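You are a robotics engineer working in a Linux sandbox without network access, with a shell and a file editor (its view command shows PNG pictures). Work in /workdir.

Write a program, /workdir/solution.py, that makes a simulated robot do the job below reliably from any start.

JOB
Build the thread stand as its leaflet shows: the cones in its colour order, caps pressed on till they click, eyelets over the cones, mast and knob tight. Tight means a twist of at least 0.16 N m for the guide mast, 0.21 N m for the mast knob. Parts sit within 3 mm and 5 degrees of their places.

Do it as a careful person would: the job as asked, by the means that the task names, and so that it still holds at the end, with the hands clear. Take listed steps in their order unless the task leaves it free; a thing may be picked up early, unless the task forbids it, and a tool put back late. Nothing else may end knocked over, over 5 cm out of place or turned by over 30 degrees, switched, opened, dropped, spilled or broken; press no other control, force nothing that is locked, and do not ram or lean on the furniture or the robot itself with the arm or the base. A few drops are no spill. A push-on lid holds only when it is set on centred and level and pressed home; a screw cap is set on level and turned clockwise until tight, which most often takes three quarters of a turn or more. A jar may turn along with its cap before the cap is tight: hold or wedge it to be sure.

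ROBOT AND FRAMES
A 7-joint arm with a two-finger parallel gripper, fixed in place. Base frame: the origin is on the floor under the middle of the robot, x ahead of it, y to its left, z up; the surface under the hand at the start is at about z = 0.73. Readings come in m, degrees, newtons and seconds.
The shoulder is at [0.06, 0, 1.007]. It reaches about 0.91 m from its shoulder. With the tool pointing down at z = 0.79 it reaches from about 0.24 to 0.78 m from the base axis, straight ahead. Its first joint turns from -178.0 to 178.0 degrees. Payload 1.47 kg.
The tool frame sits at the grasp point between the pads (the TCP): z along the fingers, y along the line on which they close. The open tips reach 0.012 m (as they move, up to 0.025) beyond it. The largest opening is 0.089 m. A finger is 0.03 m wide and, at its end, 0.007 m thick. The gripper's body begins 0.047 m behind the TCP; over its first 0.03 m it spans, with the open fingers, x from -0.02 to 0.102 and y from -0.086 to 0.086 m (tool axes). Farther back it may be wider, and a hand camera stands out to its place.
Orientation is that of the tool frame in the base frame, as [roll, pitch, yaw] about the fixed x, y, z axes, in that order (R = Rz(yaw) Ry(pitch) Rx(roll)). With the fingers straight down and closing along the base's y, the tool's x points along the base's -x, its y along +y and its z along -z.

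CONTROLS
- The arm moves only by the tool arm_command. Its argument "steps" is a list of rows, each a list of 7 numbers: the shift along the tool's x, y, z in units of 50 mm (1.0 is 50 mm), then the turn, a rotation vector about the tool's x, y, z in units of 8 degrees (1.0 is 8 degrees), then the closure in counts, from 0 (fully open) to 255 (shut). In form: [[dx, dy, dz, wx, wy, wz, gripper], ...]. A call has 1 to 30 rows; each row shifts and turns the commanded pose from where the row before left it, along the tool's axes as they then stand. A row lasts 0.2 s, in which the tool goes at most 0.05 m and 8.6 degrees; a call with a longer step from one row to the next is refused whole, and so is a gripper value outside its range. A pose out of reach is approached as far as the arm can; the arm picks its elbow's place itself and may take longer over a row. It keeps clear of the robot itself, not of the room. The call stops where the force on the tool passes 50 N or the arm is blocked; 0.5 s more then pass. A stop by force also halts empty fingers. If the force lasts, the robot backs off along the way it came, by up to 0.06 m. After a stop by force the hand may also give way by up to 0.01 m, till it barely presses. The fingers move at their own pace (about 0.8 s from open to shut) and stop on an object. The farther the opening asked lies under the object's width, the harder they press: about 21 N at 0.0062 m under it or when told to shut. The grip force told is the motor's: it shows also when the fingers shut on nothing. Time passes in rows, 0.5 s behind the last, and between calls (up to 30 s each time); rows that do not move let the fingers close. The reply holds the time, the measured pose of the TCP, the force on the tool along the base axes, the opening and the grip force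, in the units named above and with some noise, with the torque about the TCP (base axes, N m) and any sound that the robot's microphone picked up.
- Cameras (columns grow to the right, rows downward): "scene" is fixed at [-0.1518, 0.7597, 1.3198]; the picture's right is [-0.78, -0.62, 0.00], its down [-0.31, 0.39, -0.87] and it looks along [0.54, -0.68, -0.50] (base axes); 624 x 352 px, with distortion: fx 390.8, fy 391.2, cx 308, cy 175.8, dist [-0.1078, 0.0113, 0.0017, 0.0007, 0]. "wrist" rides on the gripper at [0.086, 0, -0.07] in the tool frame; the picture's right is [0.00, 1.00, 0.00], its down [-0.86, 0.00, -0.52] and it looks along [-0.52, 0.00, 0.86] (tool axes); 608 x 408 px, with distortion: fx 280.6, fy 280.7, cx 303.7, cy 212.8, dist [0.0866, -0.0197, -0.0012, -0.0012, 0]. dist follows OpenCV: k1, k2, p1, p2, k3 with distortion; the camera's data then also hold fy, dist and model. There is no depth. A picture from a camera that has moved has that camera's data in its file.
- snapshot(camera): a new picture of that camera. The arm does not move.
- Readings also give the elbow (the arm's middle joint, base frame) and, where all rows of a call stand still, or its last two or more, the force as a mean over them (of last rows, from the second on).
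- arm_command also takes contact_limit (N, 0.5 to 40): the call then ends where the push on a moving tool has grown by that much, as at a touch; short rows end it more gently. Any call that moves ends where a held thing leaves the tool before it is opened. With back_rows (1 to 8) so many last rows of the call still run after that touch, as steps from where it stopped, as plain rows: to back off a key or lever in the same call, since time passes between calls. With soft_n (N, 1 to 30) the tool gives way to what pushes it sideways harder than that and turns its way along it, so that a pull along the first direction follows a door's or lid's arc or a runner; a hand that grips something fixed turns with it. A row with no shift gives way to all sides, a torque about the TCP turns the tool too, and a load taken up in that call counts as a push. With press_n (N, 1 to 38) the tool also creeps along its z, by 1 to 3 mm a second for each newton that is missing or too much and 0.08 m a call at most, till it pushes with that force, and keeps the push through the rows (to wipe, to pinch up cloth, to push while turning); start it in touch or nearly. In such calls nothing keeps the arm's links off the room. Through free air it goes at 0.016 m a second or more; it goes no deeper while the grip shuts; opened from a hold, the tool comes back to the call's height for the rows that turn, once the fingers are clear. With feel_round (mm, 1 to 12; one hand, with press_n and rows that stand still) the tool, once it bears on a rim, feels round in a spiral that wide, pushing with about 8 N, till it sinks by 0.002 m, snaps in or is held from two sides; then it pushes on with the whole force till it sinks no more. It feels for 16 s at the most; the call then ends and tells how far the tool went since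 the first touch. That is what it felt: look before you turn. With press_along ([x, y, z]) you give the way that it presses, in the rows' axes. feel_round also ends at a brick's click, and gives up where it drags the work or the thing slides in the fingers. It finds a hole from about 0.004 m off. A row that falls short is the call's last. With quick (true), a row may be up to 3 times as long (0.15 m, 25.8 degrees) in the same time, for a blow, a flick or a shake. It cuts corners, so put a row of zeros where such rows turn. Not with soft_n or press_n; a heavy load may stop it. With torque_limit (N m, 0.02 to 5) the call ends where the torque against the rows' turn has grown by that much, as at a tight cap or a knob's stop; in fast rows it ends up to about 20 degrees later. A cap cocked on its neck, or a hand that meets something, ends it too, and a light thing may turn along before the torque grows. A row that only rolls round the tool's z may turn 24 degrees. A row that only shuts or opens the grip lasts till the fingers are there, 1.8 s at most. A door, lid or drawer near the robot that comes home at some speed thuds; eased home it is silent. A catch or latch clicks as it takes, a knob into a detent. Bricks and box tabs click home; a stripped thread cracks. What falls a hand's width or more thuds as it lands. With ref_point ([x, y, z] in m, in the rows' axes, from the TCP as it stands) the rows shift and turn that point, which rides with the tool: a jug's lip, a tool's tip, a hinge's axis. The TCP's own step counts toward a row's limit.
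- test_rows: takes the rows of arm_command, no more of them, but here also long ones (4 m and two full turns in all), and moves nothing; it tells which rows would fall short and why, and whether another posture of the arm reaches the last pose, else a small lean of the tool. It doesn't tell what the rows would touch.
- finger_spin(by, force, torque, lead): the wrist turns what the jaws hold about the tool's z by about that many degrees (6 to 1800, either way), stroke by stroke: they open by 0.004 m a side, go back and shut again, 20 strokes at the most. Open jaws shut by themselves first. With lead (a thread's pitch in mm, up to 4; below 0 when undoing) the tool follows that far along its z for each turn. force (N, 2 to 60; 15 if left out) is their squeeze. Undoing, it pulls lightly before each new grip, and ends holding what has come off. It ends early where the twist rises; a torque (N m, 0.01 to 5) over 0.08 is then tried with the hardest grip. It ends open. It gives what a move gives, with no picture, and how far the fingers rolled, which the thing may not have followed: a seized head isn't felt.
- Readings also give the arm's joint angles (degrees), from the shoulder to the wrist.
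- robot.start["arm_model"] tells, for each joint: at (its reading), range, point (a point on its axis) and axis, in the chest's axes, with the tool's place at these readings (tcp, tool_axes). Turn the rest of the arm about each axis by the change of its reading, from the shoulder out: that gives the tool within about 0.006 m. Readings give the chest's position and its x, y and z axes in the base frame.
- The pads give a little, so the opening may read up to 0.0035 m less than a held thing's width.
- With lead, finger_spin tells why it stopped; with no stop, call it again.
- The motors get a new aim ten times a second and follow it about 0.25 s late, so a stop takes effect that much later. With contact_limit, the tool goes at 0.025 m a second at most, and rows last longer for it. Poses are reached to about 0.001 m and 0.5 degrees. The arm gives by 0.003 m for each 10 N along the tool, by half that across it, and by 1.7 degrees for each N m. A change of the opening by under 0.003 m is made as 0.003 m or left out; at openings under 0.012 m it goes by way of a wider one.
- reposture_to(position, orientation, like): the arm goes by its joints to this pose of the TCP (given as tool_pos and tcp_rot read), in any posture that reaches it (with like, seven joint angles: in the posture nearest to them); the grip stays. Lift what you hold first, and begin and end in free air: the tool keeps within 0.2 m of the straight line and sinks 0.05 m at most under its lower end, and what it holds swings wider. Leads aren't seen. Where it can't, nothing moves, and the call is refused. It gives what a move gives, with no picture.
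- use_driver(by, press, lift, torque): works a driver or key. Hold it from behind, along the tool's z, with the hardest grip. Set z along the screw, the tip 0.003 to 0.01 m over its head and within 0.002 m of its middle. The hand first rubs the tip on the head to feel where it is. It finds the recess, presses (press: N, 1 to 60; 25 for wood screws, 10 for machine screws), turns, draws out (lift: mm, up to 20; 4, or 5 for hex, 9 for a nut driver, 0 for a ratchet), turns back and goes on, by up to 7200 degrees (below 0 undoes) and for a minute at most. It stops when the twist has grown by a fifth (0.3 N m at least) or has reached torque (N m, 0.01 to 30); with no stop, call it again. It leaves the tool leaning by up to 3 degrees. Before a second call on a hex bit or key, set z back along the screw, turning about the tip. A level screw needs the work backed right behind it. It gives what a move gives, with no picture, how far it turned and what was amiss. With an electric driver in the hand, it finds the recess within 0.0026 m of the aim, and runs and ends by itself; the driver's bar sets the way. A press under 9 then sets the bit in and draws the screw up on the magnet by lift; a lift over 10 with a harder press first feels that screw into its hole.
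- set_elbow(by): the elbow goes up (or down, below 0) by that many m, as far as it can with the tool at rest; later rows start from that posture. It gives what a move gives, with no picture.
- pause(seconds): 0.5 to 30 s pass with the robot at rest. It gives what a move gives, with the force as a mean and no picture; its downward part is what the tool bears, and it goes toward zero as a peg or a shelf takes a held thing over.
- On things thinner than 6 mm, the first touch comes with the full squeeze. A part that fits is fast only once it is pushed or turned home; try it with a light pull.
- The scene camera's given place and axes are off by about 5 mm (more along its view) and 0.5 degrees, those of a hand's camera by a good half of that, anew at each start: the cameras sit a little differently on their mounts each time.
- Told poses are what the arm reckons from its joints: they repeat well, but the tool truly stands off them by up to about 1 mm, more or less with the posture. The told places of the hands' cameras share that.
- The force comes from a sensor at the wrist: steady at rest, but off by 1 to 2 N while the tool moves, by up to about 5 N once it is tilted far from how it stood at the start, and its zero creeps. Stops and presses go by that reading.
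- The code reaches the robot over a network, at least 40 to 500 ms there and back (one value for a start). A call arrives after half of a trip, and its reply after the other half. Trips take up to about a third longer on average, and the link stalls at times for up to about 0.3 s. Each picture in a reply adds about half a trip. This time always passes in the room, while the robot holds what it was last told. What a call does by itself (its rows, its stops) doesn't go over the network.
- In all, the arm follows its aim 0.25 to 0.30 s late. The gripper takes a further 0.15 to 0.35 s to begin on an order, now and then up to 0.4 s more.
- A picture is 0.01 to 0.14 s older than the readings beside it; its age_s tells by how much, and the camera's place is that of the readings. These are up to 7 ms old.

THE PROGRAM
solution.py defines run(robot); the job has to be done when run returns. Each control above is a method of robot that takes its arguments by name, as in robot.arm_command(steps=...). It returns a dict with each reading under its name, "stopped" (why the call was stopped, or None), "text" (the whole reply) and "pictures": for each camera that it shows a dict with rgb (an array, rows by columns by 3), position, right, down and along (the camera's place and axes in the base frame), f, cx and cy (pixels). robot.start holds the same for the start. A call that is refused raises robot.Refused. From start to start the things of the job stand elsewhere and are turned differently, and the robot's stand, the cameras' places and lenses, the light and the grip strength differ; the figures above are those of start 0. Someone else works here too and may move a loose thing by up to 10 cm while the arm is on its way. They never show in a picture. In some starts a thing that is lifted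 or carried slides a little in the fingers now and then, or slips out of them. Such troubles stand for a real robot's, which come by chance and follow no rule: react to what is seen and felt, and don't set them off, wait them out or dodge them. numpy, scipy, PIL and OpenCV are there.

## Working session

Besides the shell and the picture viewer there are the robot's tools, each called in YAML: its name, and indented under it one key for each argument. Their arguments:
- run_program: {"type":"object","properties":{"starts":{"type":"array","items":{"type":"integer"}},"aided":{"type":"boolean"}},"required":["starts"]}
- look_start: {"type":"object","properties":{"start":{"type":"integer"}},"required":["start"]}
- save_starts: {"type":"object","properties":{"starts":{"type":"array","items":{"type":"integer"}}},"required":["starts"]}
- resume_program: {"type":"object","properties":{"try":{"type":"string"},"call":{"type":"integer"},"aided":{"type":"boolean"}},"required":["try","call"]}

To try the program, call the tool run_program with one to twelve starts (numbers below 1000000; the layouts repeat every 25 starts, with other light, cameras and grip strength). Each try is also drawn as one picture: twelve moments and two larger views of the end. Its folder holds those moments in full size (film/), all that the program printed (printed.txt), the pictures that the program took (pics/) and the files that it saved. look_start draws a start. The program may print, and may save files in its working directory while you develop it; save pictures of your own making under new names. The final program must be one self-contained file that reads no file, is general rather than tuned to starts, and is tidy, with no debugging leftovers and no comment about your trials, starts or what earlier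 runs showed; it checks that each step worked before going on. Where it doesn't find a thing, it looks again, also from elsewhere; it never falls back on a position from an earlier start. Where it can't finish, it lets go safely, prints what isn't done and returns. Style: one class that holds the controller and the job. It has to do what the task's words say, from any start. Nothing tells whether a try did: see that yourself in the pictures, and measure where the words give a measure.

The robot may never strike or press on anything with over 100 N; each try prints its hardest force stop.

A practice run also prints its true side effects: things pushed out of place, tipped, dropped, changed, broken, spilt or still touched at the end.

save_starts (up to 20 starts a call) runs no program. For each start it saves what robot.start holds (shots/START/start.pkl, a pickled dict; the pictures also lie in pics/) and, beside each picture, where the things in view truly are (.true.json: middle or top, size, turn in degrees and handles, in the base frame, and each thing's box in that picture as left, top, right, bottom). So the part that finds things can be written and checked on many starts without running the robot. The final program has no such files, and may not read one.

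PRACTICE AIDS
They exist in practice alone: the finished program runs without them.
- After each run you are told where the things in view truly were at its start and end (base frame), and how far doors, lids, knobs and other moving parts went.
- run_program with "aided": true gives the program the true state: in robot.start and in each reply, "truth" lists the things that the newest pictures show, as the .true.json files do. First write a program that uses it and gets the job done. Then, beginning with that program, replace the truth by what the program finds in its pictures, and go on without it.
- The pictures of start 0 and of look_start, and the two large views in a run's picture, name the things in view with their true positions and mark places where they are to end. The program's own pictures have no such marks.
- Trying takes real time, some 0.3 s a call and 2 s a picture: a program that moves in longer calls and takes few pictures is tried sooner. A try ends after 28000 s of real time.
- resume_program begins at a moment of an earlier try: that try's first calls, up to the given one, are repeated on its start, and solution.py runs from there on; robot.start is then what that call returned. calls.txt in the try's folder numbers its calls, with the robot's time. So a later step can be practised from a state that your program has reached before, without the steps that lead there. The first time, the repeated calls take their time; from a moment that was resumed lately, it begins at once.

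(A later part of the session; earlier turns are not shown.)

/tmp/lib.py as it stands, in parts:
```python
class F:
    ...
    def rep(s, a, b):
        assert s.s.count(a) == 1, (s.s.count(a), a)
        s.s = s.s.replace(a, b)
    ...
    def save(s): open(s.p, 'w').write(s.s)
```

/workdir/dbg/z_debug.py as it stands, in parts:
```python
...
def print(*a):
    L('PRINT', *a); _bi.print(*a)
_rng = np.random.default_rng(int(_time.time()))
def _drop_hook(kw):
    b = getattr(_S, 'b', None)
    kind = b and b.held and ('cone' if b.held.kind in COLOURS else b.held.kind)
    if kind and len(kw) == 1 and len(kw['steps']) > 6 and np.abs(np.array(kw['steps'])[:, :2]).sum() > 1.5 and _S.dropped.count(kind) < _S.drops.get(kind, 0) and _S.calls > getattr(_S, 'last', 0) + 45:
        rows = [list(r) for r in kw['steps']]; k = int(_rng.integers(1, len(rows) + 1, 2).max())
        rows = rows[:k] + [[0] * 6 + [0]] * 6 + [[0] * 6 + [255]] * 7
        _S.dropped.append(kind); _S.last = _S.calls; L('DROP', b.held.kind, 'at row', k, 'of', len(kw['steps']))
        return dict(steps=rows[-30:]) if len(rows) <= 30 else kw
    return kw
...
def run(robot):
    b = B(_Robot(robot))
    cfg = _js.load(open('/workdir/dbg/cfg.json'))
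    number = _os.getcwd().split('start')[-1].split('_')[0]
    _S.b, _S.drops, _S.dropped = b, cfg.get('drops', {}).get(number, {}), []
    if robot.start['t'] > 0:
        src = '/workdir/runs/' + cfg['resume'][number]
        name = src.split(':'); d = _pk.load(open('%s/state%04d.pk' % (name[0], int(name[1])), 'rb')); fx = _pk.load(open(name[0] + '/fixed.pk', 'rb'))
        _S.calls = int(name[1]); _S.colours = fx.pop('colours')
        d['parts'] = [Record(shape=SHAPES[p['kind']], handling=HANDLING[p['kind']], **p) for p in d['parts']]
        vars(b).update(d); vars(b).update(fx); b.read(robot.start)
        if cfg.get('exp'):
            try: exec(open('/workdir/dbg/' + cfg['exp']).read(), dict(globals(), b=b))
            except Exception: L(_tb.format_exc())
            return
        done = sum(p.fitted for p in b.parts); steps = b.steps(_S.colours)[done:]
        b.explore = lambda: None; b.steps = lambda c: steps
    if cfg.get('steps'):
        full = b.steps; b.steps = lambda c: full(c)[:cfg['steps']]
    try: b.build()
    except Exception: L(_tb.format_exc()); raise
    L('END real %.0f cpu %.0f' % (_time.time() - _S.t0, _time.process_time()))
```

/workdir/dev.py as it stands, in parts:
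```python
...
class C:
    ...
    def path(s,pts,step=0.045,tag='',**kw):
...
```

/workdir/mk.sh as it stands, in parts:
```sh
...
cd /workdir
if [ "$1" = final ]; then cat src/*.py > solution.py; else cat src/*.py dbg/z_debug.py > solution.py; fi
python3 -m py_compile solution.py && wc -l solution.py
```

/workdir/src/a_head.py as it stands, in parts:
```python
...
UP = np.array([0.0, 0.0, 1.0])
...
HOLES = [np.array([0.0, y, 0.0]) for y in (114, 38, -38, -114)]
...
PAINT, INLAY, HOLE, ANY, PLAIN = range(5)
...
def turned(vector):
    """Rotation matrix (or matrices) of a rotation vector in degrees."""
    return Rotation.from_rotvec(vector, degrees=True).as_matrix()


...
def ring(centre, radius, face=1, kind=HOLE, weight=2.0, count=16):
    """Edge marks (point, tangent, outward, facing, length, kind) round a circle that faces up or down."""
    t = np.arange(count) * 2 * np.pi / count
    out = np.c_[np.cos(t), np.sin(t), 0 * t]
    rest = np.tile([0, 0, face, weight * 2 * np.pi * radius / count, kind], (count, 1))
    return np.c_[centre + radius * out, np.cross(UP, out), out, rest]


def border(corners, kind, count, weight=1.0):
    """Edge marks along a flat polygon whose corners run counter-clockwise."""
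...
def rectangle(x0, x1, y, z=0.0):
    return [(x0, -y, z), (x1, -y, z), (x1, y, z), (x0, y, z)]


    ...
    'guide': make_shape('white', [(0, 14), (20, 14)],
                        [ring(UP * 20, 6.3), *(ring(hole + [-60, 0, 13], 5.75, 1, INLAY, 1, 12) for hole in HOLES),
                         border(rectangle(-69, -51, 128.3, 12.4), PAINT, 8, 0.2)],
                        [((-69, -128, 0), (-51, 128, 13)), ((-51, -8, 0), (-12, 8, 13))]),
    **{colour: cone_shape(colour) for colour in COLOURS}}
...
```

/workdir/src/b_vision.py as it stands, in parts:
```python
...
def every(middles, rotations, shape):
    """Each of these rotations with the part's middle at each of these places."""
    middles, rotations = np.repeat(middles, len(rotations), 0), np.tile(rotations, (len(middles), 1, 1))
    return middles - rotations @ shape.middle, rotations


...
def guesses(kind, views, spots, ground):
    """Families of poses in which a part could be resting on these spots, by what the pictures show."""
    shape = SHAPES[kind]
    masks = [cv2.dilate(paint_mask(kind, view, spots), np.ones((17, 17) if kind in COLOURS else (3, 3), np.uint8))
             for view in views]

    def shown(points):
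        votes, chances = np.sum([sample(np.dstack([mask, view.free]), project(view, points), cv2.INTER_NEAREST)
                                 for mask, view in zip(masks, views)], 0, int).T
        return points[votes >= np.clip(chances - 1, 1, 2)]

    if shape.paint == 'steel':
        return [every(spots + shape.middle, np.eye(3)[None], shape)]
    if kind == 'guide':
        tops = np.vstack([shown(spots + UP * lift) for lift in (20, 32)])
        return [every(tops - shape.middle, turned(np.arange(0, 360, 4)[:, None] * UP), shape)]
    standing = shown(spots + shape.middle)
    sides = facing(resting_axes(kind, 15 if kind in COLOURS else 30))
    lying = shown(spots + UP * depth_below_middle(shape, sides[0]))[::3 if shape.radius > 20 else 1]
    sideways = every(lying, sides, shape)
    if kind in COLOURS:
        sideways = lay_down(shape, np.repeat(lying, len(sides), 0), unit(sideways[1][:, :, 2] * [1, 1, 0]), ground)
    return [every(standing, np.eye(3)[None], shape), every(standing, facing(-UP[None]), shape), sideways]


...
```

View /workdir/v/b.png

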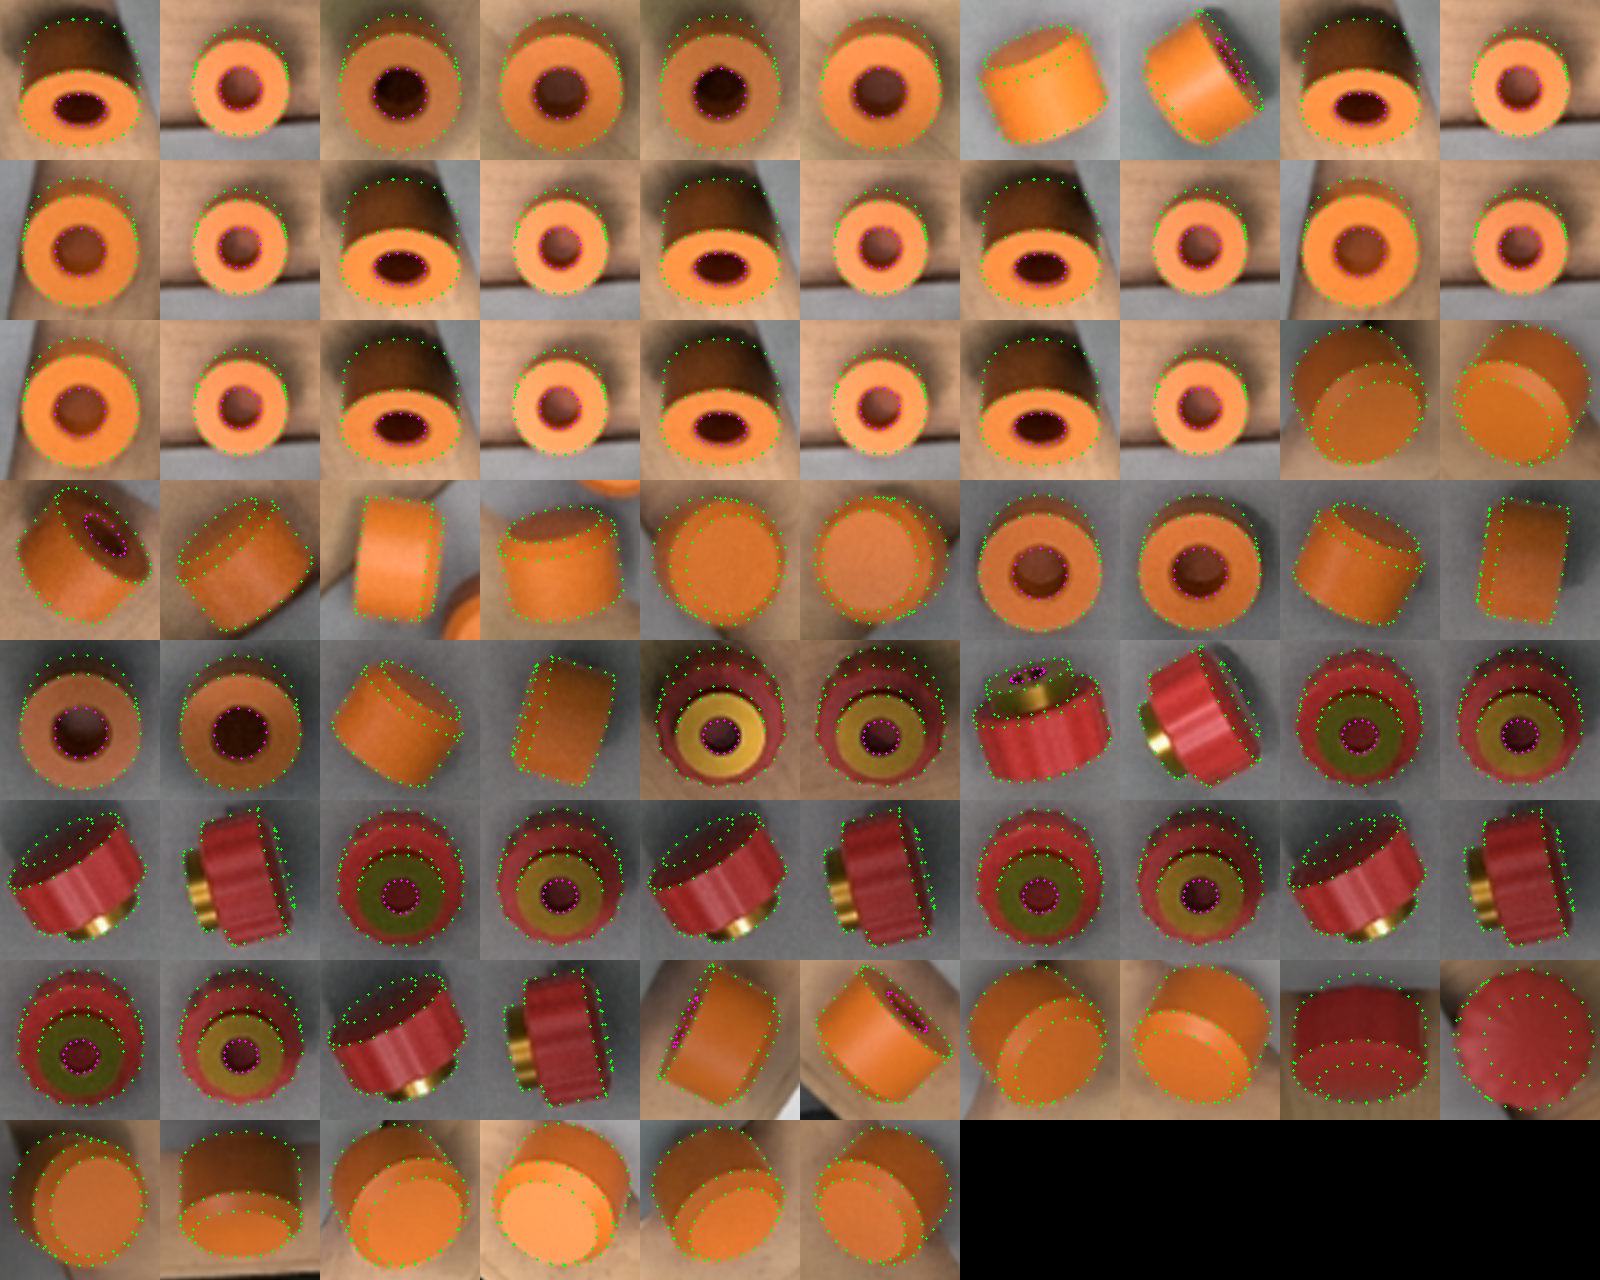

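```bash
cd /workdir; python - <<'EOF'
import sys; sys.path.insert(0,'/workdir/dbg')
from lib import F
f=F('src/a_head.py')
f.rep('''                        [ring(UP * 20, 6.3), *(ring(hole + [-60, 0, 13], 5.75, 1, INLAY, 1, 12) for hole in HOLES),
                         border(rectangle(-69, -51, 128.3, 12.4), PAINT, 8, 0.2)],
''','''                        [ring(UP * 20, 6.3), ring(UP * 0, 6.3, -1),
                         *(ring(hole + [-60, 0, z], 5.75, face, INLAY, 1, 12) for hole in HOLES for z, face in ((13, 1), (0, -1))),
                         border(rectangle(-69, -51, 128.3, 12.4), PAINT, 8, 0.2),
                         border(rectangle(-69, -51, 128.3, 0.6)[::-1], PAINT, 8, 0.2)],
''')
f.save()
f=F('src/b_vision.py')
f.rep('''        return [every(tops - shape.middle, turned(np.arange(0, 360, 4)[:, None] * UP), shape)]''',
'''        swings = turned(np.arange(0, 360, 4)[:, None] * UP)
        return [every(tops - shape.middle, swings @ turned([0, tip, 0]), shape) for tip in (0, 186)]''')
f.save()
f=F('dbg/z_debug.py')
f.rep("""    if cfg.get('steps'):""","""    if cfg.get('only'):
        every_step = b.steps; b.steps = lambda c: [s for s in every_step(c) if s[0] in cfg['only']]
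    if cfg.get('steps'):""")
f.rep("k = int(_rng.integers(1, len(rows) + 1, 2).max())","k = int(_rng.integers(1, len(rows) + 1, 1 if kind == 'guide' else 2).max())")
f.rep("getattr(_S, 'last', 0) + 45","getattr(_S, 'last', 0) + 20")
f.save()
import json
json.dump({"resume":{},"only":["mast","guide"],"drops":{str(s):{"guide":3} for s in range(12)}},open('dbg/cfg.json','w'))
EOF
./mk.sh; python -c "
from tv import *
print(turned([0,186,0])@np.array([-60,0,13]), turned([0,186,0])@np.array([0,0,20]))"
```

```text
1919 solution.py
[ 58.31   0.   -19.2 ] [ -2.09   0.   -19.89]
```

run_program:
  starts: [0,1,2,3,4,5,6,7,8,9,10,11]
  aided: true

```text
start 0: the program ran to its end; ended at 379 s after 175 calls; force stops 0; side effects: none; picture: runs/020_start0/film.png
truly, at the start (base frame, m): spool pin middle [0.565, -0.151, 0.81], turned -90.0 degrees; cone seat middle [0.47, -0.175, 0.751], turned -90.0 degrees; red thread cone middle [0.478, 0.33, 0.791], turned 125.0 degrees; spool pin middle [0.565, -0.197, 0.81], turned -90.0 degrees; cone seat middle [0.416, -0.272, 0.751], turned 50.0 degrees; yellow thread cone middle [0.383, 0.305, 0.791], turned -105.0 degrees; spool pin middle [0.565, -0.243, 0.81], turned -90.0 degrees; cone seat middle [0.304, -0.206, 0.751], turned -39.0 degrees; blue thread cone middle [0.56, 0.325, 0.791], turned -90.0 degrees; spool pin middle [0.565, -0.289, 0.81], turned -90.0 degrees; cone seat middle [0.643, -0.353, 0.742], turned 85.0 degrees; green thread cone middle [0.298, 0.288, 0.791], turned 5.0 degrees; thread guide middle [0.358, 0.05, 0.761], turned -90.0 degrees; spool cap middle [0.342, 0.481, 0.744], turned 133.0 degrees; spool cap middle [0.403, 0.414, 0.748], turned 8.0 degrees; spool cap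 middle [0.305, 0.412, 0.748], turned -52.0 degrees
truly, at the end (base frame, m): spool pin middle [0.565, -0.151, 0.81], turned -90.0 degrees; cone seat middle [0.47, -0.175, 0.751], turned -90.0 degrees; red thread cone middle [0.478, 0.33, 0.791], turned 125.0 degrees; spool pin middle [0.565, -0.197, 0.81], turned -90.0 degrees; cone seat middle [0.416, -0.272, 0.751], turned 50.0 degrees; yellow thread cone middle [0.383, 0.305, 0.791], turned -105.0 degrees; spool pin middle [0.565, -0.243, 0.81], turned -90.0 degrees; cone seat middle [0.304, -0.206, 0.751], turned -39.0 degrees; blue thread cone middle [0.56, 0.325, 0.791], turned -90.0 degrees; spool pin middle [0.565, -0.289, 0.81], turned -90.0 degrees; cone seat middle [0.643, -0.353, 0.742], turned 85.0 degrees; green thread cone middle [0.298, 0.288, 0.791], turned 5.0 degrees; thread guide middle [0.485, 0.052, 0.774], turned -90.0 degrees; spool cap middle [0.342, 0.481, 0.744], turned 133.0 degrees; spool cap middle [0.403, 0.414, 0.748], turned 8.0 degrees; spool cap middle [0.305, 0.412, 0.748], turned -52.0 degrees
Trying again, as the guide slipped out of the fingers.
There is no way to take the guide as it lies.
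There is no way to take the guide as it lies.
There is no way to take the guide as it lies.
There is no way to take the guide as it lies.
There is no way to take the guide as it lies.
There is no way to take the guide as it lies.
There is no way to take the guide as it lies.
There is no way to take the guide as it lies.
There is no way to take the guide as it lies.
There is no way to take the guide as it lies.
There is no way to take the guide as it lies.
Stopped, as the guide could not be fitted. Not fitted: red, yellow, blue, green, cap, cap, cap, cap, knob, seat, seat, seat, seat, pin, pin, pin, pin, guide

start 1: the program ran to its end; ended at 882 s after 416 calls; force stops 0; side effects: none; picture: runs/020_start1/film.png
truly, at the start (base frame, m): spool pin middle [0.506, 0.363, 0.81], turned -45.0 degrees; cone seat middle [0.499, 0.28, 0.751], turned 134.0 degrees; red thread cone middle [0.103, 0.626, 0.791], turned -45.0 degrees; spool pin middle [0.539, 0.331, 0.81], turned -45.0 degrees; cone seat middle [0.712, 0.271, 0.742], turned -179.0 degrees; yellow thread cone middle [0.128, 0.803, 0.791], turned -136.0 degrees; spool pin middle [0.571, 0.298, 0.81], turned -45.0 degrees; cone seat middle [0.371, 0.201, 0.751], turned 34.0 degrees; blue thread cone middle [0.166, 0.696, 0.791], turned -45.0 degrees; spool pin middle [0.604, 0.266, 0.81], turned -45.0 degrees; cone seat middle [0.448, 0.049, 0.751], turned -135.0 degrees; green thread cone middle [0.035, 0.671, 0.791], turned -148.0 degrees; thread guide middle [0.217, 0.359, 0.761], turned -45.0 degrees; spool cap middle [-0.045, 0.645, 0.748], turned 83.0 degrees; spool cap middle [0.003, 0.511, 0.748], turned 179.0 degrees; spool cap middle [-0.097, 0.581, 0.748], turned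 35.0 degrees
truly, at the end (base frame, m): spool pin middle [0.506, 0.363, 0.81], turned -45.0 degrees; cone seat middle [0.499, 0.28, 0.751], turned 134.0 degrees; red thread cone middle [0.103, 0.626, 0.791], turned -45.0 degrees; spool pin middle [0.539, 0.331, 0.81], turned -45.0 degrees; cone seat middle [0.712, 0.271, 0.742], turned -179.0 degrees; yellow thread cone middle [0.128, 0.803, 0.791], turned -136.0 degrees; spool pin middle [0.571, 0.298, 0.81], turned -45.0 degrees; cone seat middle [0.371, 0.201, 0.751], turned 34.0 degrees; blue thread cone middle [0.166, 0.696, 0.791], turned -45.0 degrees; spool pin middle [0.604, 0.266, 0.81], turned -45.0 degrees; cone seat middle [0.448, 0.049, 0.751], turned -135.0 degrees; green thread cone middle [0.035, 0.671, 0.791], turned -148.0 degrees; thread guide middle [0.274, 0.422, 0.767], turned -39.0 degrees; spool cap middle [-0.045, 0.645, 0.748], turned 83.0 degrees; spool cap middle [0.003, 0.51, 0.748], turned 179.0 degrees; spool cap middle [-0.097, 0.58, 0.748], turned 35.0 degrees
Trying again, as the guide slipped out of the fingers.
Trying again, as the guide is not where it was.
Trying again, as the guide is not where it was.
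Trying again, as the guide is not where it was.
Trying again, as the guide is not where it was.
Stopped, as the guide could not be fitted. Not fitted: red, yellow, blue, green, cap, cap, cap, cap, knob, guide, seat, seat, seat, seat, pin, pin, pin, pin

start 2: the program ran to its end; ended at 894 s after 405 calls; force stops 0; side effects: none; picture: runs/020_start2/film.png
truly, at the start (base frame, m): spool pin middle [0.615, -0.051, 0.81], turned -90.0 degrees; cone seat middle [0.563, -0.288, 0.747], turned -68.0 degrees; red thread cone middle [0.477, 0.436, 0.791], turned 50.0 degrees; spool pin middle [0.615, -0.097, 0.81], turned -90.0 degrees; cone seat middle [0.551, -0.132, 0.751], turned -19.0 degrees; yellow thread cone middle [0.61, 0.52, 0.791], turned -90.0 degrees; spool pin middle [0.615, -0.143, 0.81], turned -90.0 degrees; cone seat middle [0.437, -0.122, 0.751], turned -109.0 degrees; blue thread cone middle [0.61, 0.425, 0.791], turned -90.0 degrees; spool pin middle [0.615, -0.189, 0.81], turned -90.0 degrees; cone seat middle [0.383, -0.213, 0.751], turned 140.0 degrees; green thread cone middle [0.515, 0.515, 0.791], turned -90.0 degrees; thread guide middle [0.407, 0.15, 0.761], turned -90.0 degrees; spool cap middle [0.403, 0.546, 0.748], turned -92.0 degrees; spool cap middle [0.352, 0.472, 0.748], turned 29.0 degrees; spool cap middle [0.405, 0.468, 0.748], turned -90.0 degrees
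truly, at the end (base frame, m): spool pin middle [0.615, -0.051, 0.81], turned -90.0 degrees; cone seat middle [0.563, -0.288, 0.747], turned -68.0 degrees; red thread cone middle [0.477, 0.436, 0.791], turned 50.0 degrees; spool pin middle [0.615, -0.097, 0.81], turned -90.0 degrees; cone seat middle [0.551, -0.132, 0.751], turned -19.0 degrees; yellow thread cone middle [0.58, 0.518, 0.791], turned -90.0 degrees; spool pin middle [0.615, -0.143, 0.81], turned -90.0 degrees; cone seat middle [0.437, -0.122, 0.751], turned -109.0 degrees; blue thread cone middle [0.61, 0.425, 0.791], turned -90.0 degrees; spool pin middle [0.615, -0.189, 0.81], turned -90.0 degrees; cone seat middle [0.383, -0.213, 0.751], turned 140.0 degrees; green thread cone middle [0.515, 0.515, 0.791], turned -90.0 degrees; thread guide middle [0.474, 0.034, 0.759], turned -137.0 degrees; spool cap middle [0.403, 0.546, 0.748], turned -92.0 degrees; spool cap middle [0.352, 0.472, 0.748], turned 29.0 degrees; spool cap middle [0.405, 0.468, 0.748], turned -90.0 degrees
Trying again, as the guide slipped out of the fingers.
Trying again, as the guide slipped out of the fingers.
Trying again, as the guide slipped out of the fingers.
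Trying again, as the guide is not where it was.
Trying again, as the guide is not where it was.
Trying again, as the guide is not where it was.
Trying again, as the guide is not where it was.
Trying again, as the guide is not where it was.
Trying again, as the guide is not where it was.
Trying again, as the guide is not where it was.
Trying again, as the guide is not where it was.
Stopped, as the guide could not be fitted. Not fitted: red, yellow, blue, green, cap, cap, cap, cap, knob, guide, seat, seat, seat, seat, pin, pin, pin, pin

start 3: the program ran to its end; ended at 847 s after 410 calls; force stops 0; side effects: none; picture: runs/020_start3/film.png
truly, at the start (base frame, m): spool pin middle [0.612, 0.257, 0.81], turned -45.0 degrees; cone seat middle [0.606, -0.053, 0.751], turned -41.0 degrees; red thread cone middle [0.209, 0.52, 0.791], turned -45.0 degrees; spool pin middle [0.645, 0.225, 0.81], turned -45.0 degrees; cone seat middle [0.652, 0.147, 0.751], turned -51.0 degrees; yellow thread cone middle [0.205, 0.658, 0.791], turned -45.0 degrees; spool pin middle [0.677, 0.192, 0.81], turned -45.0 degrees; cone seat middle [0.451, 0.068, 0.751], turned 113.0 degrees; blue thread cone middle [0.272, 0.59, 0.791], turned -45.0 degrees; spool pin middle [0.71, 0.16, 0.81], turned -45.0 degrees; cone seat middle [0.56, 0.013, 0.751], turned 63.0 degrees; green thread cone middle [0.141, 0.587, 0.791], turned -45.0 degrees; thread guide middle [0.324, 0.253, 0.761], turned -45.0 degrees; spool cap middle [0.214, 0.419, 0.748], turned 48.0 degrees; spool cap middle [0.095, 0.456, 0.748], turned -71.0 degrees; spool cap middle [0.097, 0.527, 0.748], turned 151.0 degrees
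truly, at the end (base frame, m): spool pin middle [0.612, 0.257, 0.81], turned -45.0 degrees; cone seat middle [0.606, -0.053, 0.751], turned -41.0 degrees; red thread cone middle [0.209, 0.52, 0.791], turned -45.0 degrees; spool pin middle [0.645, 0.225, 0.81], turned -45.0 degrees; cone seat middle [0.652, 0.147, 0.751], turned -51.0 degrees; yellow thread cone middle [0.205, 0.658, 0.791], turned -45.0 degrees; spool pin middle [0.677, 0.192, 0.81], turned -45.0 degrees; cone seat middle [0.451, 0.068, 0.751], turned 113.0 degrees; blue thread cone middle [0.272, 0.59, 0.791], turned -45.0 degrees; spool pin middle [0.71, 0.16, 0.81], turned -45.0 degrees; cone seat middle [0.56, 0.013, 0.751], turned 63.0 degrees; green thread cone middle [0.141, 0.587, 0.791], turned -45.0 degrees; thread guide middle [0.459, 0.242, 0.77], turned -21.0 degrees; spool cap middle [0.214, 0.419, 0.748], turned 48.0 degrees; spool cap middle [0.096, 0.456, 0.748], turned -71.0 degrees; spool cap middle [0.097, 0.527, 0.748], turned 151.0 degrees
Trying again, as the guide slipped out of the fingers.
Trying again, as the guide slipped out of the fingers.
Trying again, as the guide slipped out of the fingers.
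Trying again, as the guide is not where it was.
Trying again, as the guide is not where it was.
Trying again, as the guide is not where it was.
Trying again, as the guide is not where it was.
Trying again, as the guide is not where it was.
Trying again, as the guide is not where it was.
Trying again, as the guide is not where it was.
Trying again, as the guide is not where it was.
Stopped, as the guide could not be fitted. Not fitted: red, yellow, blue, green, cap, cap, cap, cap, knob, guide, seat, seat, seat, seat, pin, pin, pin, pin

start 4: the program ran to its end; ended at 1172 s after 455 calls; force stops 0; side effects: none; picture: runs/020_start4/film.png
truly, at the start (base frame, m): spool pin middle [0.577, 0.293, 0.81], turned -45.0 degrees; cone seat middle [0.513, 0.128, 0.751], turned 80.0 degrees; red thread cone middle [0.178, 0.57, 0.791], turned 120.0 degrees; spool pin middle [0.61, 0.26, 0.81], turned -45.0 degrees; cone seat middle [0.653, 0.149, 0.751], turned 47.0 degrees; yellow thread cone middle [0.17, 0.693, 0.791], turned -45.0 degrees; spool pin middle [0.642, 0.228, 0.81], turned -45.0 degrees; cone seat middle [0.755, 0.15, 0.749], turned 45.0 degrees; blue thread cone middle [0.237, 0.626, 0.791], turned -45.0 degrees; spool pin middle [0.675, 0.195, 0.81], turned -45.0 degrees; cone seat middle [0.554, -0.016, 0.751], turned -94.0 degrees; green thread cone middle [0.088, 0.405, 0.791], turned 130.0 degrees; thread guide middle [0.288, 0.288, 0.761], turned -45.0 degrees; spool cap middle [0.21, 0.501, 0.748], turned 120.0 degrees; spool cap middle [0.129, 0.513, 0.748], turned 78.0 degrees; spool cap middle [-0.022, 0.491, 0.745], turned -83.0 degrees
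truly, at the end (base frame, m): spool pin middle [0.577, 0.293, 0.81], turned -45.0 degrees; cone seat middle [0.513, 0.128, 0.751], turned 80.0 degrees; red thread cone middle [0.178, 0.57, 0.791], turned 120.0 degrees; spool pin middle [0.61, 0.26, 0.81], turned -45.0 degrees; cone seat middle [0.653, 0.149, 0.751], turned 47.0 degrees; yellow thread cone middle [0.17, 0.693, 0.791], turned -45.0 degrees; spool pin middle [0.642, 0.228, 0.81], turned -45.0 degrees; cone seat middle [0.755, 0.15, 0.749], turned 45.0 degrees; blue thread cone middle [0.238, 0.595, 0.791], turned -45.0 degrees; spool pin middle [0.675, 0.195, 0.81], turned -45.0 degrees; cone seat middle [0.554, -0.015, 0.751], turned -94.0 degrees; green thread cone middle [0.088, 0.405, 0.791], turned 130.0 degrees; thread guide middle [0.309, 0.304, 0.768], turned -45.0 degrees; spool cap middle [0.21, 0.501, 0.748], turned 120.0 degrees; spool cap middle [0.129, 0.513, 0.748], turned 79.0 degrees; spool cap middle [-0.022, 0.491, 0.745], turned -83.0 degrees
Trying again, as the guide slipped out of the fingers.
Trying again, as the guide slipped out of the fingers.
Trying again, as the guide is not where it was.
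Trying again, as the guide is not where it was.
Trying again, as the guide is not where it was.
Trying again, as the guide is not where it was.
Trying again, as the guide is not where it was.
Trying again, as the guide is not where it was.
Trying again, as the guide is not where it was.
Trying again, as the guide is not where it was.
Trying again, as the guide is not where it was.
Stopped, as the guide could not be fitted. Not fitted: red, yellow, blue, green, cap, cap, cap, cap, knob, guide, seat, seat, seat, seat, pin, pin, pin, pin

start 5: the program ran to its end; ended at 887 s after 398 calls; force stops 0; side effects: none; picture: runs/020_start5/film.png
truly, at the start (base frame, m): spool pin middle [0.648, 0.293, 0.81], turned -45.0 degrees; cone seat middle [0.641, 0.173, 0.751], turned -134.0 degrees; red thread cone middle [0.277, 0.526, 0.791], turned -160.0 degrees; spool pin middle [0.68, 0.26, 0.81], turned -45.0 degrees; cone seat middle [0.831, 0.209, 0.747], turned -121.0 degrees; yellow thread cone middle [0.24, 0.693, 0.791], turned -45.0 degrees; spool pin middle [0.713, 0.228, 0.81], turned -45.0 degrees; cone seat middle [0.8, 0.102, 0.747], turned 27.0 degrees; blue thread cone middle [0.308, 0.626, 0.791], turned -45.0 degrees; spool pin middle [0.745, 0.195, 0.81], turned -45.0 degrees; cone seat middle [0.582, 0.09, 0.751], turned -139.0 degrees; green thread cone middle [0.177, 0.622, 0.791], turned -45.0 degrees; thread guide middle [0.359, 0.288, 0.761], turned -45.0 degrees; spool cap middle [0.173, 0.386, 0.748], turned -103.0 degrees; spool cap middle [0.104, 0.449, 0.748], turned -89.0 degrees; spool cap middle [0.152, 0.508, 0.748], turned 88.0 degrees
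truly, at the end (base frame, m): spool pin middle [0.648, 0.293, 0.81], turned -45.0 degrees; cone seat middle [0.641, 0.173, 0.751], turned -134.0 degrees; red thread cone middle [0.277, 0.526, 0.791], turned -160.0 degrees; spool pin middle [0.68, 0.26, 0.81], turned -45.0 degrees; cone seat middle [0.831, 0.209, 0.747], turned -121.0 degrees; yellow thread cone middle [0.24, 0.693, 0.791], turned -45.0 degrees; spool pin middle [0.713, 0.228, 0.81], turned -45.0 degrees; cone seat middle [0.8, 0.102, 0.747], turned 27.0 degrees; blue thread cone middle [0.308, 0.626, 0.791], turned -45.0 degrees; spool pin middle [0.745, 0.195, 0.81], turned -45.0 degrees; cone seat middle [0.582, 0.09, 0.751], turned -139.0 degrees; green thread cone middle [0.177, 0.622, 0.791], turned -45.0 degrees; thread guide middle [0.387, 0.316, 0.756], turned -45.0 degrees; spool cap middle [0.173, 0.386, 0.748], turned -103.0 degrees; spool cap middle [0.104, 0.449, 0.748], turned -89.0 degrees; spool cap middle [0.152, 0.508, 0.748], turned 88.0 degrees
Trying again, as the guide slipped out of the fingers.
Trying again, as the guide is not where it was.
Trying again, as the guide is not where it was.
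Trying again, as the guide is not where it was.
Trying again, as the guide is not where it was.
Trying again, as the guide is not where it was.
Trying again, as the guide is not where it was.
Trying again, as the guide is not where it was.
Trying again, as the guide is not where it was.
Trying again, as the guide is not where it was.
Stopped, as the guide could not be fitted. Not fitted: red, yellow, blue, green, cap, cap, cap, cap, knob, guide, seat, seat, seat, seat, pin, pin, pin, pin

start 6: the program ran to its end; ended at 924 s after 432 calls; force stops 0; side effects: none; picture: runs/020_start6/film.png
truly, at the start (base frame, m): spool pin middle [0.615, -0.101, 0.81], turned -90.0 degrees; cone seat middle [0.557, -0.118, 0.751], turned 38.0 degrees; red thread cone middle [0.505, 0.365, 0.791], turned -25.0 degrees; spool pin middle [0.615, -0.147, 0.81], turned -90.0 degrees; cone seat middle [0.561, -0.219, 0.751], turned -84.0 degrees; yellow thread cone middle [0.61, 0.47, 0.791], turned -90.0 degrees; spool pin middle [0.615, -0.193, 0.81], turned -90.0 degrees; cone seat middle [0.603, -0.338, 0.748], turned 3.0 degrees; blue thread cone middle [0.61, 0.375, 0.791], turned -90.0 degrees; spool pin middle [0.615, -0.239, 0.81], turned -90.0 degrees; cone seat middle [0.37, -0.289, 0.751], turned 152.0 degrees; green thread cone middle [0.515, 0.465, 0.791], turned -90.0 degrees; thread guide middle [0.408, 0.1, 0.761], turned -90.0 degrees; spool cap middle [0.331, 0.34, 0.744], turned 154.0 degrees; spool cap middle [0.405, 0.359, 0.748], turned -90.0 degrees; spool cap middle [0.368, 0.416, 0.748], turned -107.0 degrees
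truly, at the end (base frame, m): spool pin middle [0.615, -0.101, 0.81], turned -90.0 degrees; cone seat middle [0.557, -0.118, 0.751], turned 37.0 degrees; red thread cone middle [0.505, 0.365, 0.791], turned -25.0 degrees; spool pin middle [0.615, -0.147, 0.81], turned -90.0 degrees; cone seat middle [0.561, -0.219, 0.751], turned -84.0 degrees; yellow thread cone middle [0.61, 0.47, 0.791], turned -90.0 degrees; spool pin middle [0.615, -0.193, 0.81], turned -90.0 degrees; cone seat middle [0.603, -0.338, 0.748], turned 3.0 degrees; blue thread cone middle [0.61, 0.375, 0.791], turned -90.0 degrees; spool pin middle [0.615, -0.239, 0.81], turned -90.0 degrees; cone seat middle [0.37, -0.289, 0.751], turned 152.0 degrees; green thread cone middle [0.515, 0.465, 0.791], turned -90.0 degrees; thread guide middle [0.421, 0.264, 0.78], turned -159.0 degrees; spool cap middle [0.331, 0.34, 0.744], turned 155.0 degrees; spool cap middle [0.405, 0.359, 0.748], turned -90.0 degrees; spool cap middle [0.368, 0.416, 0.748], turned -107.0 degrees
Trying again, as the guide slipped out of the fingers.
Trying again, as the guide slipped out of the fingers.
Trying again, as the guide is not where it was.
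Trying again, as the guide is not where it was.
Trying again, as the guide is not where it was.
Trying again, as the guide slipped out of the fingers.
Trying again, as the guide is not where it was.
Trying again, as the guide is not where it was.
Trying again, as the guide is not where it was.
Stopped, as the guide could not be fitted. Not fitted: red, yellow, blue, green, cap, cap, cap, cap, knob, guide, seat, seat, seat, seat, pin, pin, pin, pin

start 7: the program ran to its end; ended at 394 s after 182 calls; force stops 0; side effects: none; picture: runs/020_start7/film.png
truly, at the start (base frame, m): spool pin middle [0.615, -0.101, 0.81], turned -90.0 degrees; cone seat middle [0.443, -0.216, 0.751], turned -178.0 degrees; red thread cone middle [0.527, 0.394, 0.791], turned 99.0 degrees; spool pin middle [0.615, -0.147, 0.81], turned -90.0 degrees; cone seat middle [0.656, -0.326, 0.749], turned -97.0 degrees; yellow thread cone middle [0.646, 0.478, 0.791], turned -97.0 degrees; spool pin middle [0.615, -0.193, 0.81], turned -90.0 degrees; cone seat middle [0.357, -0.199, 0.751], turned -179.0 degrees; blue thread cone middle [0.61, 0.375, 0.791], turned -90.0 degrees; spool pin middle [0.615, -0.239, 0.81], turned -90.0 degrees; cone seat middle [0.367, -0.31, 0.751], turned 115.0 degrees; green thread cone middle [0.385, 0.325, 0.791], turned 2.0 degrees; thread guide middle [0.407, 0.1, 0.761], turned -90.0 degrees; spool cap middle [0.587, 0.495, 0.748], turned 81.0 degrees; spool cap middle [0.376, 0.469, 0.748], turned 111.0 degrees; spool cap middle [0.39, 0.401, 0.748], turned 1.0 degrees
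truly, at the end (base frame, m): spool pin middle [0.615, -0.101, 0.81], turned -90.0 degrees; cone seat middle [0.443, -0.216, 0.751], turned -178.0 degrees; red thread cone middle [0.527, 0.394, 0.791], turned 99.0 degrees; spool pin middle [0.615, -0.147, 0.81], turned -90.0 degrees; cone seat middle [0.656, -0.326, 0.749], turned -97.0 degrees; yellow thread cone middle [0.646, 0.478, 0.791], turned -97.0 degrees; spool pin middle [0.615, -0.193, 0.81], turned -90.0 degrees; cone seat middle [0.357, -0.199, 0.751], turned -179.0 degrees; blue thread cone middle [0.61, 0.375, 0.791], turned -90.0 degrees; spool pin middle [0.615, -0.239, 0.81], turned -90.0 degrees; cone seat middle [0.367, -0.31, 0.751], turned 115.0 degrees; green thread cone middle [0.385, 0.325, 0.791], turned 2.0 degrees; thread guide middle [0.537, 0.1, 0.774], turned -90.0 degrees; spool cap middle [0.587, 0.495, 0.748], turned 81.0 degrees; spool cap middle [0.376, 0.469, 0.748], turned 111.0 degrees; spool cap middle [0.39, 0.401, 0.748], turned 1.0 degrees
Trying again, as the guide slipped out of the fingers.
There is no way to take the guide as it lies.
There is no way to take the guide as it lies.
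There is no way to take the guide as it lies.
There is no way to take the guide as it lies.
There is no way to take the guide as it lies.
There is no way to take the guide as it lies.
There is no way to take the guide as it lies.
There is no way to take the guide as it lies.
There is no way to take the guide as it lies.
There is no way to take the guide as it lies.
There is no way to take the guide as it lies.
Stopped, as the guide could not be fitted. Not fitted: red, yellow, blue, green, cap, cap, cap, cap, knob, seat, seat, seat, seat, pin, pin, pin, pin, guide

start 8: the program ran to its end; ended at 837 s after 427 calls; force stops 0; side effects: none; picture: runs/020_start8/film.png
truly, at the start (base frame, m): spool pin middle [0.615, -0.101, 0.81], turned -90.0 degrees; cone seat middle [0.686, -0.218, 0.747], turned 121.0 degrees; red thread cone middle [0.342, 0.441, 0.791], turned 171.0 degrees; spool pin middle [0.615, -0.147, 0.81], turned -90.0 degrees; cone seat middle [0.656, -0.33, 0.749], turned 121.0 degrees; yellow thread cone middle [0.61, 0.47, 0.791], turned -90.0 degrees; spool pin middle [0.615, -0.193, 0.81], turned -90.0 degrees; cone seat middle [0.512, -0.18, 0.751], turned -14.0 degrees; blue thread cone middle [0.61, 0.375, 0.791], turned -90.0 degrees; spool pin middle [0.615, -0.239, 0.81], turned -90.0 degrees; cone seat middle [0.367, -0.164, 0.751], turned -139.0 degrees; green thread cone middle [0.523, 0.439, 0.791], turned -176.0 degrees; thread guide middle [0.407, 0.1, 0.761], turned -90.0 degrees; spool cap middle [0.509, 0.538, 0.744], turned -3.0 degrees; spool cap middle [0.406, 0.321, 0.748], turned -21.0 degrees; spool cap middle [0.462, 0.453, 0.748], turned -95.0 degrees
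truly, at the end (base frame, m): spool pin middle [0.615, -0.101, 0.81], turned -90.0 degrees; cone seat middle [0.686, -0.218, 0.747], turned 121.0 degrees; red thread cone middle [0.342, 0.441, 0.791], turned 171.0 degrees; spool pin middle [0.615, -0.147, 0.81], turned -90.0 degrees; cone seat middle [0.656, -0.33, 0.749], turned 121.0 degrees; yellow thread cone middle [0.61, 0.47, 0.791], turned -90.0 degrees; spool pin middle [0.615, -0.193, 0.81], turned -90.0 degrees; cone seat middle [0.512, -0.18, 0.751], turned -14.0 degrees; blue thread cone middle [0.61, 0.375, 0.791], turned -90.0 degrees; spool pin middle [0.615, -0.239, 0.81], turned -90.0 degrees; cone seat middle [0.367, -0.164, 0.751], turned -139.0 degrees; green thread cone middle [0.523, 0.439, 0.791], turned -176.0 degrees; thread guide middle [0.5, 0.105, 0.769], turned -91.0 degrees; spool cap middle [0.509, 0.538, 0.744], turned -3.0 degrees; spool cap middle [0.406, 0.321, 0.748], turned -21.0 degrees; spool cap middle [0.462, 0.453, 0.748], turned -95.0 degrees
Trying again, as the guide slipped out of the fingers.
Trying again, as the guide is not where it was.
Trying again, as the guide is not where it was.
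Trying again, as the guide is not where it was.
Trying again, as the guide is not where it was.
Trying again, as the guide is not where it was.
Trying again, as the guide is not where it was.
Trying again, as the guide is not where it was.
Trying again, as the guide is not where it was.
Stopped, as the guide could not be fitted. Not fitted: red, yellow, blue, green, cap, cap, cap, cap, knob, guide, seat, seat, seat, seat, pin, pin, pin, pin

start 9: the program ran to its end; ended at 935 s after 399 calls; force stops 0; side effects: none; picture: runs/020_start9/film.png
truly, at the start (base frame, m): spool pin middle [0.665, -0.101, 0.81], turned -90.0 degrees; cone seat middle [0.607, -0.122, 0.751], turned -3.0 degrees; red thread cone middle [0.511, 0.334, 0.791], turned -128.0 degrees; spool pin middle [0.665, -0.147, 0.81], turned -90.0 degrees; cone seat middle [0.738, -0.319, 0.742], turned 136.0 degrees; yellow thread cone middle [0.66, 0.47, 0.791], turned -90.0 degrees; spool pin middle [0.665, -0.193, 0.81], turned -90.0 degrees; cone seat middle [0.598, -0.285, 0.751], turned -148.0 degrees; blue thread cone middle [0.66, 0.375, 0.791], turned -90.0 degrees; spool pin middle [0.665, -0.239, 0.81], turned -90.0 degrees; cone seat middle [0.484, -0.116, 0.751], turned -158.0 degrees; green thread cone middle [0.565, 0.465, 0.791], turned -90.0 degrees; thread guide middle [0.457, 0.1, 0.761], turned -90.0 degrees; spool cap middle [0.4, 0.272, 0.748], turned -92.0 degrees; spool cap middle [0.443, 0.402, 0.748], turned 17.0 degrees; spool cap middle [0.505, 0.413, 0.748], turned 37.0 degrees
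truly, at the end (base frame, m): spool pin middle [0.665, -0.101, 0.81], turned -90.0 degrees; cone seat middle [0.607, -0.122, 0.751], turned -3.0 degrees; red thread cone middle [0.511, 0.334, 0.791], turned -128.0 degrees; spool pin middle [0.665, -0.147, 0.81], turned -90.0 degrees; cone seat middle [0.738, -0.319, 0.742], turned 136.0 degrees; yellow thread cone middle [0.66, 0.47, 0.791], turned -90.0 degrees; spool pin middle [0.665, -0.193, 0.81], turned -90.0 degrees; cone seat middle [0.598, -0.285, 0.751], turned -148.0 degrees; blue thread cone middle [0.66, 0.375, 0.791], turned -90.0 degrees; spool pin middle [0.665, -0.239, 0.81], turned -90.0 degrees; cone seat middle [0.484, -0.116, 0.751], turned -158.0 degrees; green thread cone middle [0.565, 0.465, 0.791], turned -90.0 degrees; thread guide middle [0.495, 0.105, 0.756], turned -89.0 degrees; spool cap middle [0.4, 0.272, 0.748], turned -92.0 degrees; spool cap middle [0.443, 0.402, 0.748], turned 17.0 degrees; spool cap middle [0.505, 0.413, 0.748], turned 37.0 degrees
Trying again, as the guide slipped out of the fingers.
Trying again, as the guide is not where it was.
Trying again, as the guide is not where it was.
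Trying again, as the guide is not where it was.
Trying again, as the guide is not where it was.
Trying again, as the guide is not where it was.
Trying again, as the guide is not where it was.
Trying again, as the guide is not where it was.
Trying again, as the guide is not where it was.
Trying again, as the guide is not where it was.
Stopped, as the guide could not be fitted. Not fitted: red, yellow, blue, green, cap, cap, cap, cap, knob, guide, seat, seat, seat, seat, pin, pin, pin, pin

start 10: the program ran to its end; ended at 992 s after 459 calls; force stops 0; side effects: none; picture: runs/020_start10/film.png
truly, at the start (base frame, m): spool pin middle [0.648, 0.293, 0.81], turned -45.0 degrees; cone seat middle [0.598, 0.209, 0.751], turned -45.0 degrees; red thread cone middle [0.251, 0.504, 0.791], turned -12.0 degrees; spool pin middle [0.68, 0.26, 0.81], turned -45.0 degrees; cone seat middle [0.786, 0.132, 0.751], turned 58.0 degrees; yellow thread cone middle [0.24, 0.693, 0.791], turned -45.0 degrees; spool pin middle [0.713, 0.228, 0.81], turned -45.0 degrees; cone seat middle [0.525, 0.097, 0.751], turned -88.0 degrees; blue thread cone middle [0.308, 0.626, 0.791], turned -45.0 degrees; spool pin middle [0.745, 0.195, 0.81], turned -45.0 degrees; cone seat middle [0.586, 0.001, 0.751], turned -107.0 degrees; green thread cone middle [0.177, 0.622, 0.791], turned -45.0 degrees; thread guide middle [0.359, 0.288, 0.761], turned -45.0 degrees; spool cap middle [0.185, 0.419, 0.748], turned 57.0 degrees; spool cap middle [0.127, 0.591, 0.748], turned 122.0 degrees; spool cap middle [0.132, 0.511, 0.748], turned -45.0 degrees
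truly, at the end (base frame, m): spool pin middle [0.648, 0.293, 0.81], turned -45.0 degrees; cone seat middle [0.598, 0.209, 0.751], turned -45.0 degrees; red thread cone middle [0.251, 0.504, 0.791], turned -12.0 degrees; spool pin middle [0.68, 0.26, 0.81], turned -45.0 degrees; cone seat middle [0.786, 0.132, 0.751], turned 58.0 degrees; yellow thread cone middle [0.24, 0.693, 0.791], turned -45.0 degrees; spool pin middle [0.713, 0.228, 0.81], turned -45.0 degrees; cone seat middle [0.525, 0.097, 0.751], turned -88.0 degrees; blue thread cone middle [0.308, 0.626, 0.791], turned -45.0 degrees; spool pin middle [0.745, 0.195, 0.81], turned -45.0 degrees; cone seat middle [0.586, 0.001, 0.751], turned -107.0 degrees; green thread cone middle [0.177, 0.622, 0.791], turned -45.0 degrees; thread guide middle [0.423, 0.354, 0.769], turned -46.0 degrees; spool cap middle [0.185, 0.419, 0.748], turned 58.0 degrees; spool cap middle [0.127, 0.591, 0.748], turned 122.0 degrees; spool cap middle [0.132, 0.511, 0.748], turned -45.0 degrees
Trying again, as the guide slipped out of the fingers.
Trying again, as the guide is not where it was.
Trying again, as the guide is not where it was.
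Trying again, as the guide is not where it was.
Trying again, as the guide is not where it was.
Trying again, as the guide is not where it was.
Trying again, as the guide is not where it was.
Trying again, as the guide is not where it was.
Trying again, as the guide is not where it was.
Trying again, as the guide is not where it was.
Stopped, as the guide could not be fitted. Not fitted: red, yellow, blue, green, cap, cap, cap, cap, knob, guide, seat, seat, seat, seat, pin, pin, pin, pin

start 11: the program ran to its end; ended at 429 s after 184 calls; force stops 0; side effects: none; picture: runs/020_start11/film.png
truly, at the start (base frame, m): spool pin middle [0.612, 0.328, 0.81], turned -45.0 degrees; cone seat middle [0.528, 0.191, 0.751], turned 58.0 degrees; red thread cone middle [0.209, 0.59, 0.791], turned -45.0 degrees; spool pin middle [0.645, 0.296, 0.81], turned -45.0 degrees; cone seat middle [0.543, 0.021, 0.751], turned 26.0 degrees; yellow thread cone middle [0.205, 0.728, 0.791], turned -45.0 degrees; spool pin middle [0.677, 0.263, 0.81], turned -45.0 degrees; cone seat middle [0.637, 0.152, 0.751], turned 3.0 degrees; blue thread cone middle [0.272, 0.661, 0.791], turned -45.0 degrees; spool pin middle [0.71, 0.231, 0.81], turned -45.0 degrees; cone seat middle [0.559, 0.113, 0.751], turned -45.0 degrees; green thread cone middle [0.115, 0.624, 0.791], turned 97.0 degrees; thread guide middle [0.324, 0.324, 0.761], turned -45.0 degrees; spool cap middle [0.228, 0.513, 0.748], turned 179.0 degrees; spool cap middle [0.165, 0.537, 0.748], turned -145.0 degrees; spool cap middle [0.049, 0.476, 0.744], turned -42.0 degrees
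truly, at the end (base frame, m): spool pin middle [0.612, 0.328, 0.81], turned -45.0 degrees; cone seat middle [0.527, 0.191, 0.751], turned 58.0 degrees; red thread cone middle [0.209, 0.59, 0.791], turned -45.0 degrees; spool pin middle [0.645, 0.296, 0.81], turned -45.0 degrees; cone seat middle [0.543, 0.021, 0.751], turned 26.0 degrees; yellow thread cone middle [0.205, 0.728, 0.791], turned -45.0 degrees; spool pin middle [0.677, 0.263, 0.81], turned -45.0 degrees; cone seat middle [0.637, 0.152, 0.751], turned 3.0 degrees; blue thread cone middle [0.272, 0.661, 0.791], turned -45.0 degrees; spool pin middle [0.71, 0.23, 0.81], turned -45.0 degrees; cone seat middle [0.559, 0.113, 0.751], turned -45.0 degrees; green thread cone middle [0.115, 0.624, 0.791], turned 97.0 degrees; thread guide middle [0.415, 0.418, 0.774], turned -45.0 degrees; spool cap middle [0.228, 0.513, 0.748], turned 179.0 degrees; spool cap middle [0.165, 0.537, 0.748], turned -145.0 degrees; spool cap middle [0.049, 0.476, 0.744], turned -42.0 degrees
Trying again, as the guide slipped out of the fingers.
There is no way to take the guide as it lies.
There is no way to take the guide as it lies.
There is no way to take the guide as it lies.
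There is no way to take the guide as it lies.
There is no way to take the guide as it lies.
There is no way to take the guide as it lies.
There is no way to take the guide as it lies.
There is no way to take the guide as it lies.
There is no way to take the guide as it lies.
There is no way to take the guide as it lies.
There is no way to take the guide as it lies.
Stopped, as the guide could not be fitted. Not fitted: red, yellow, blue, green, cap, cap, cap, cap, knob, seat, seat, seat, seat, pin, pin, pin, pin, guide
```

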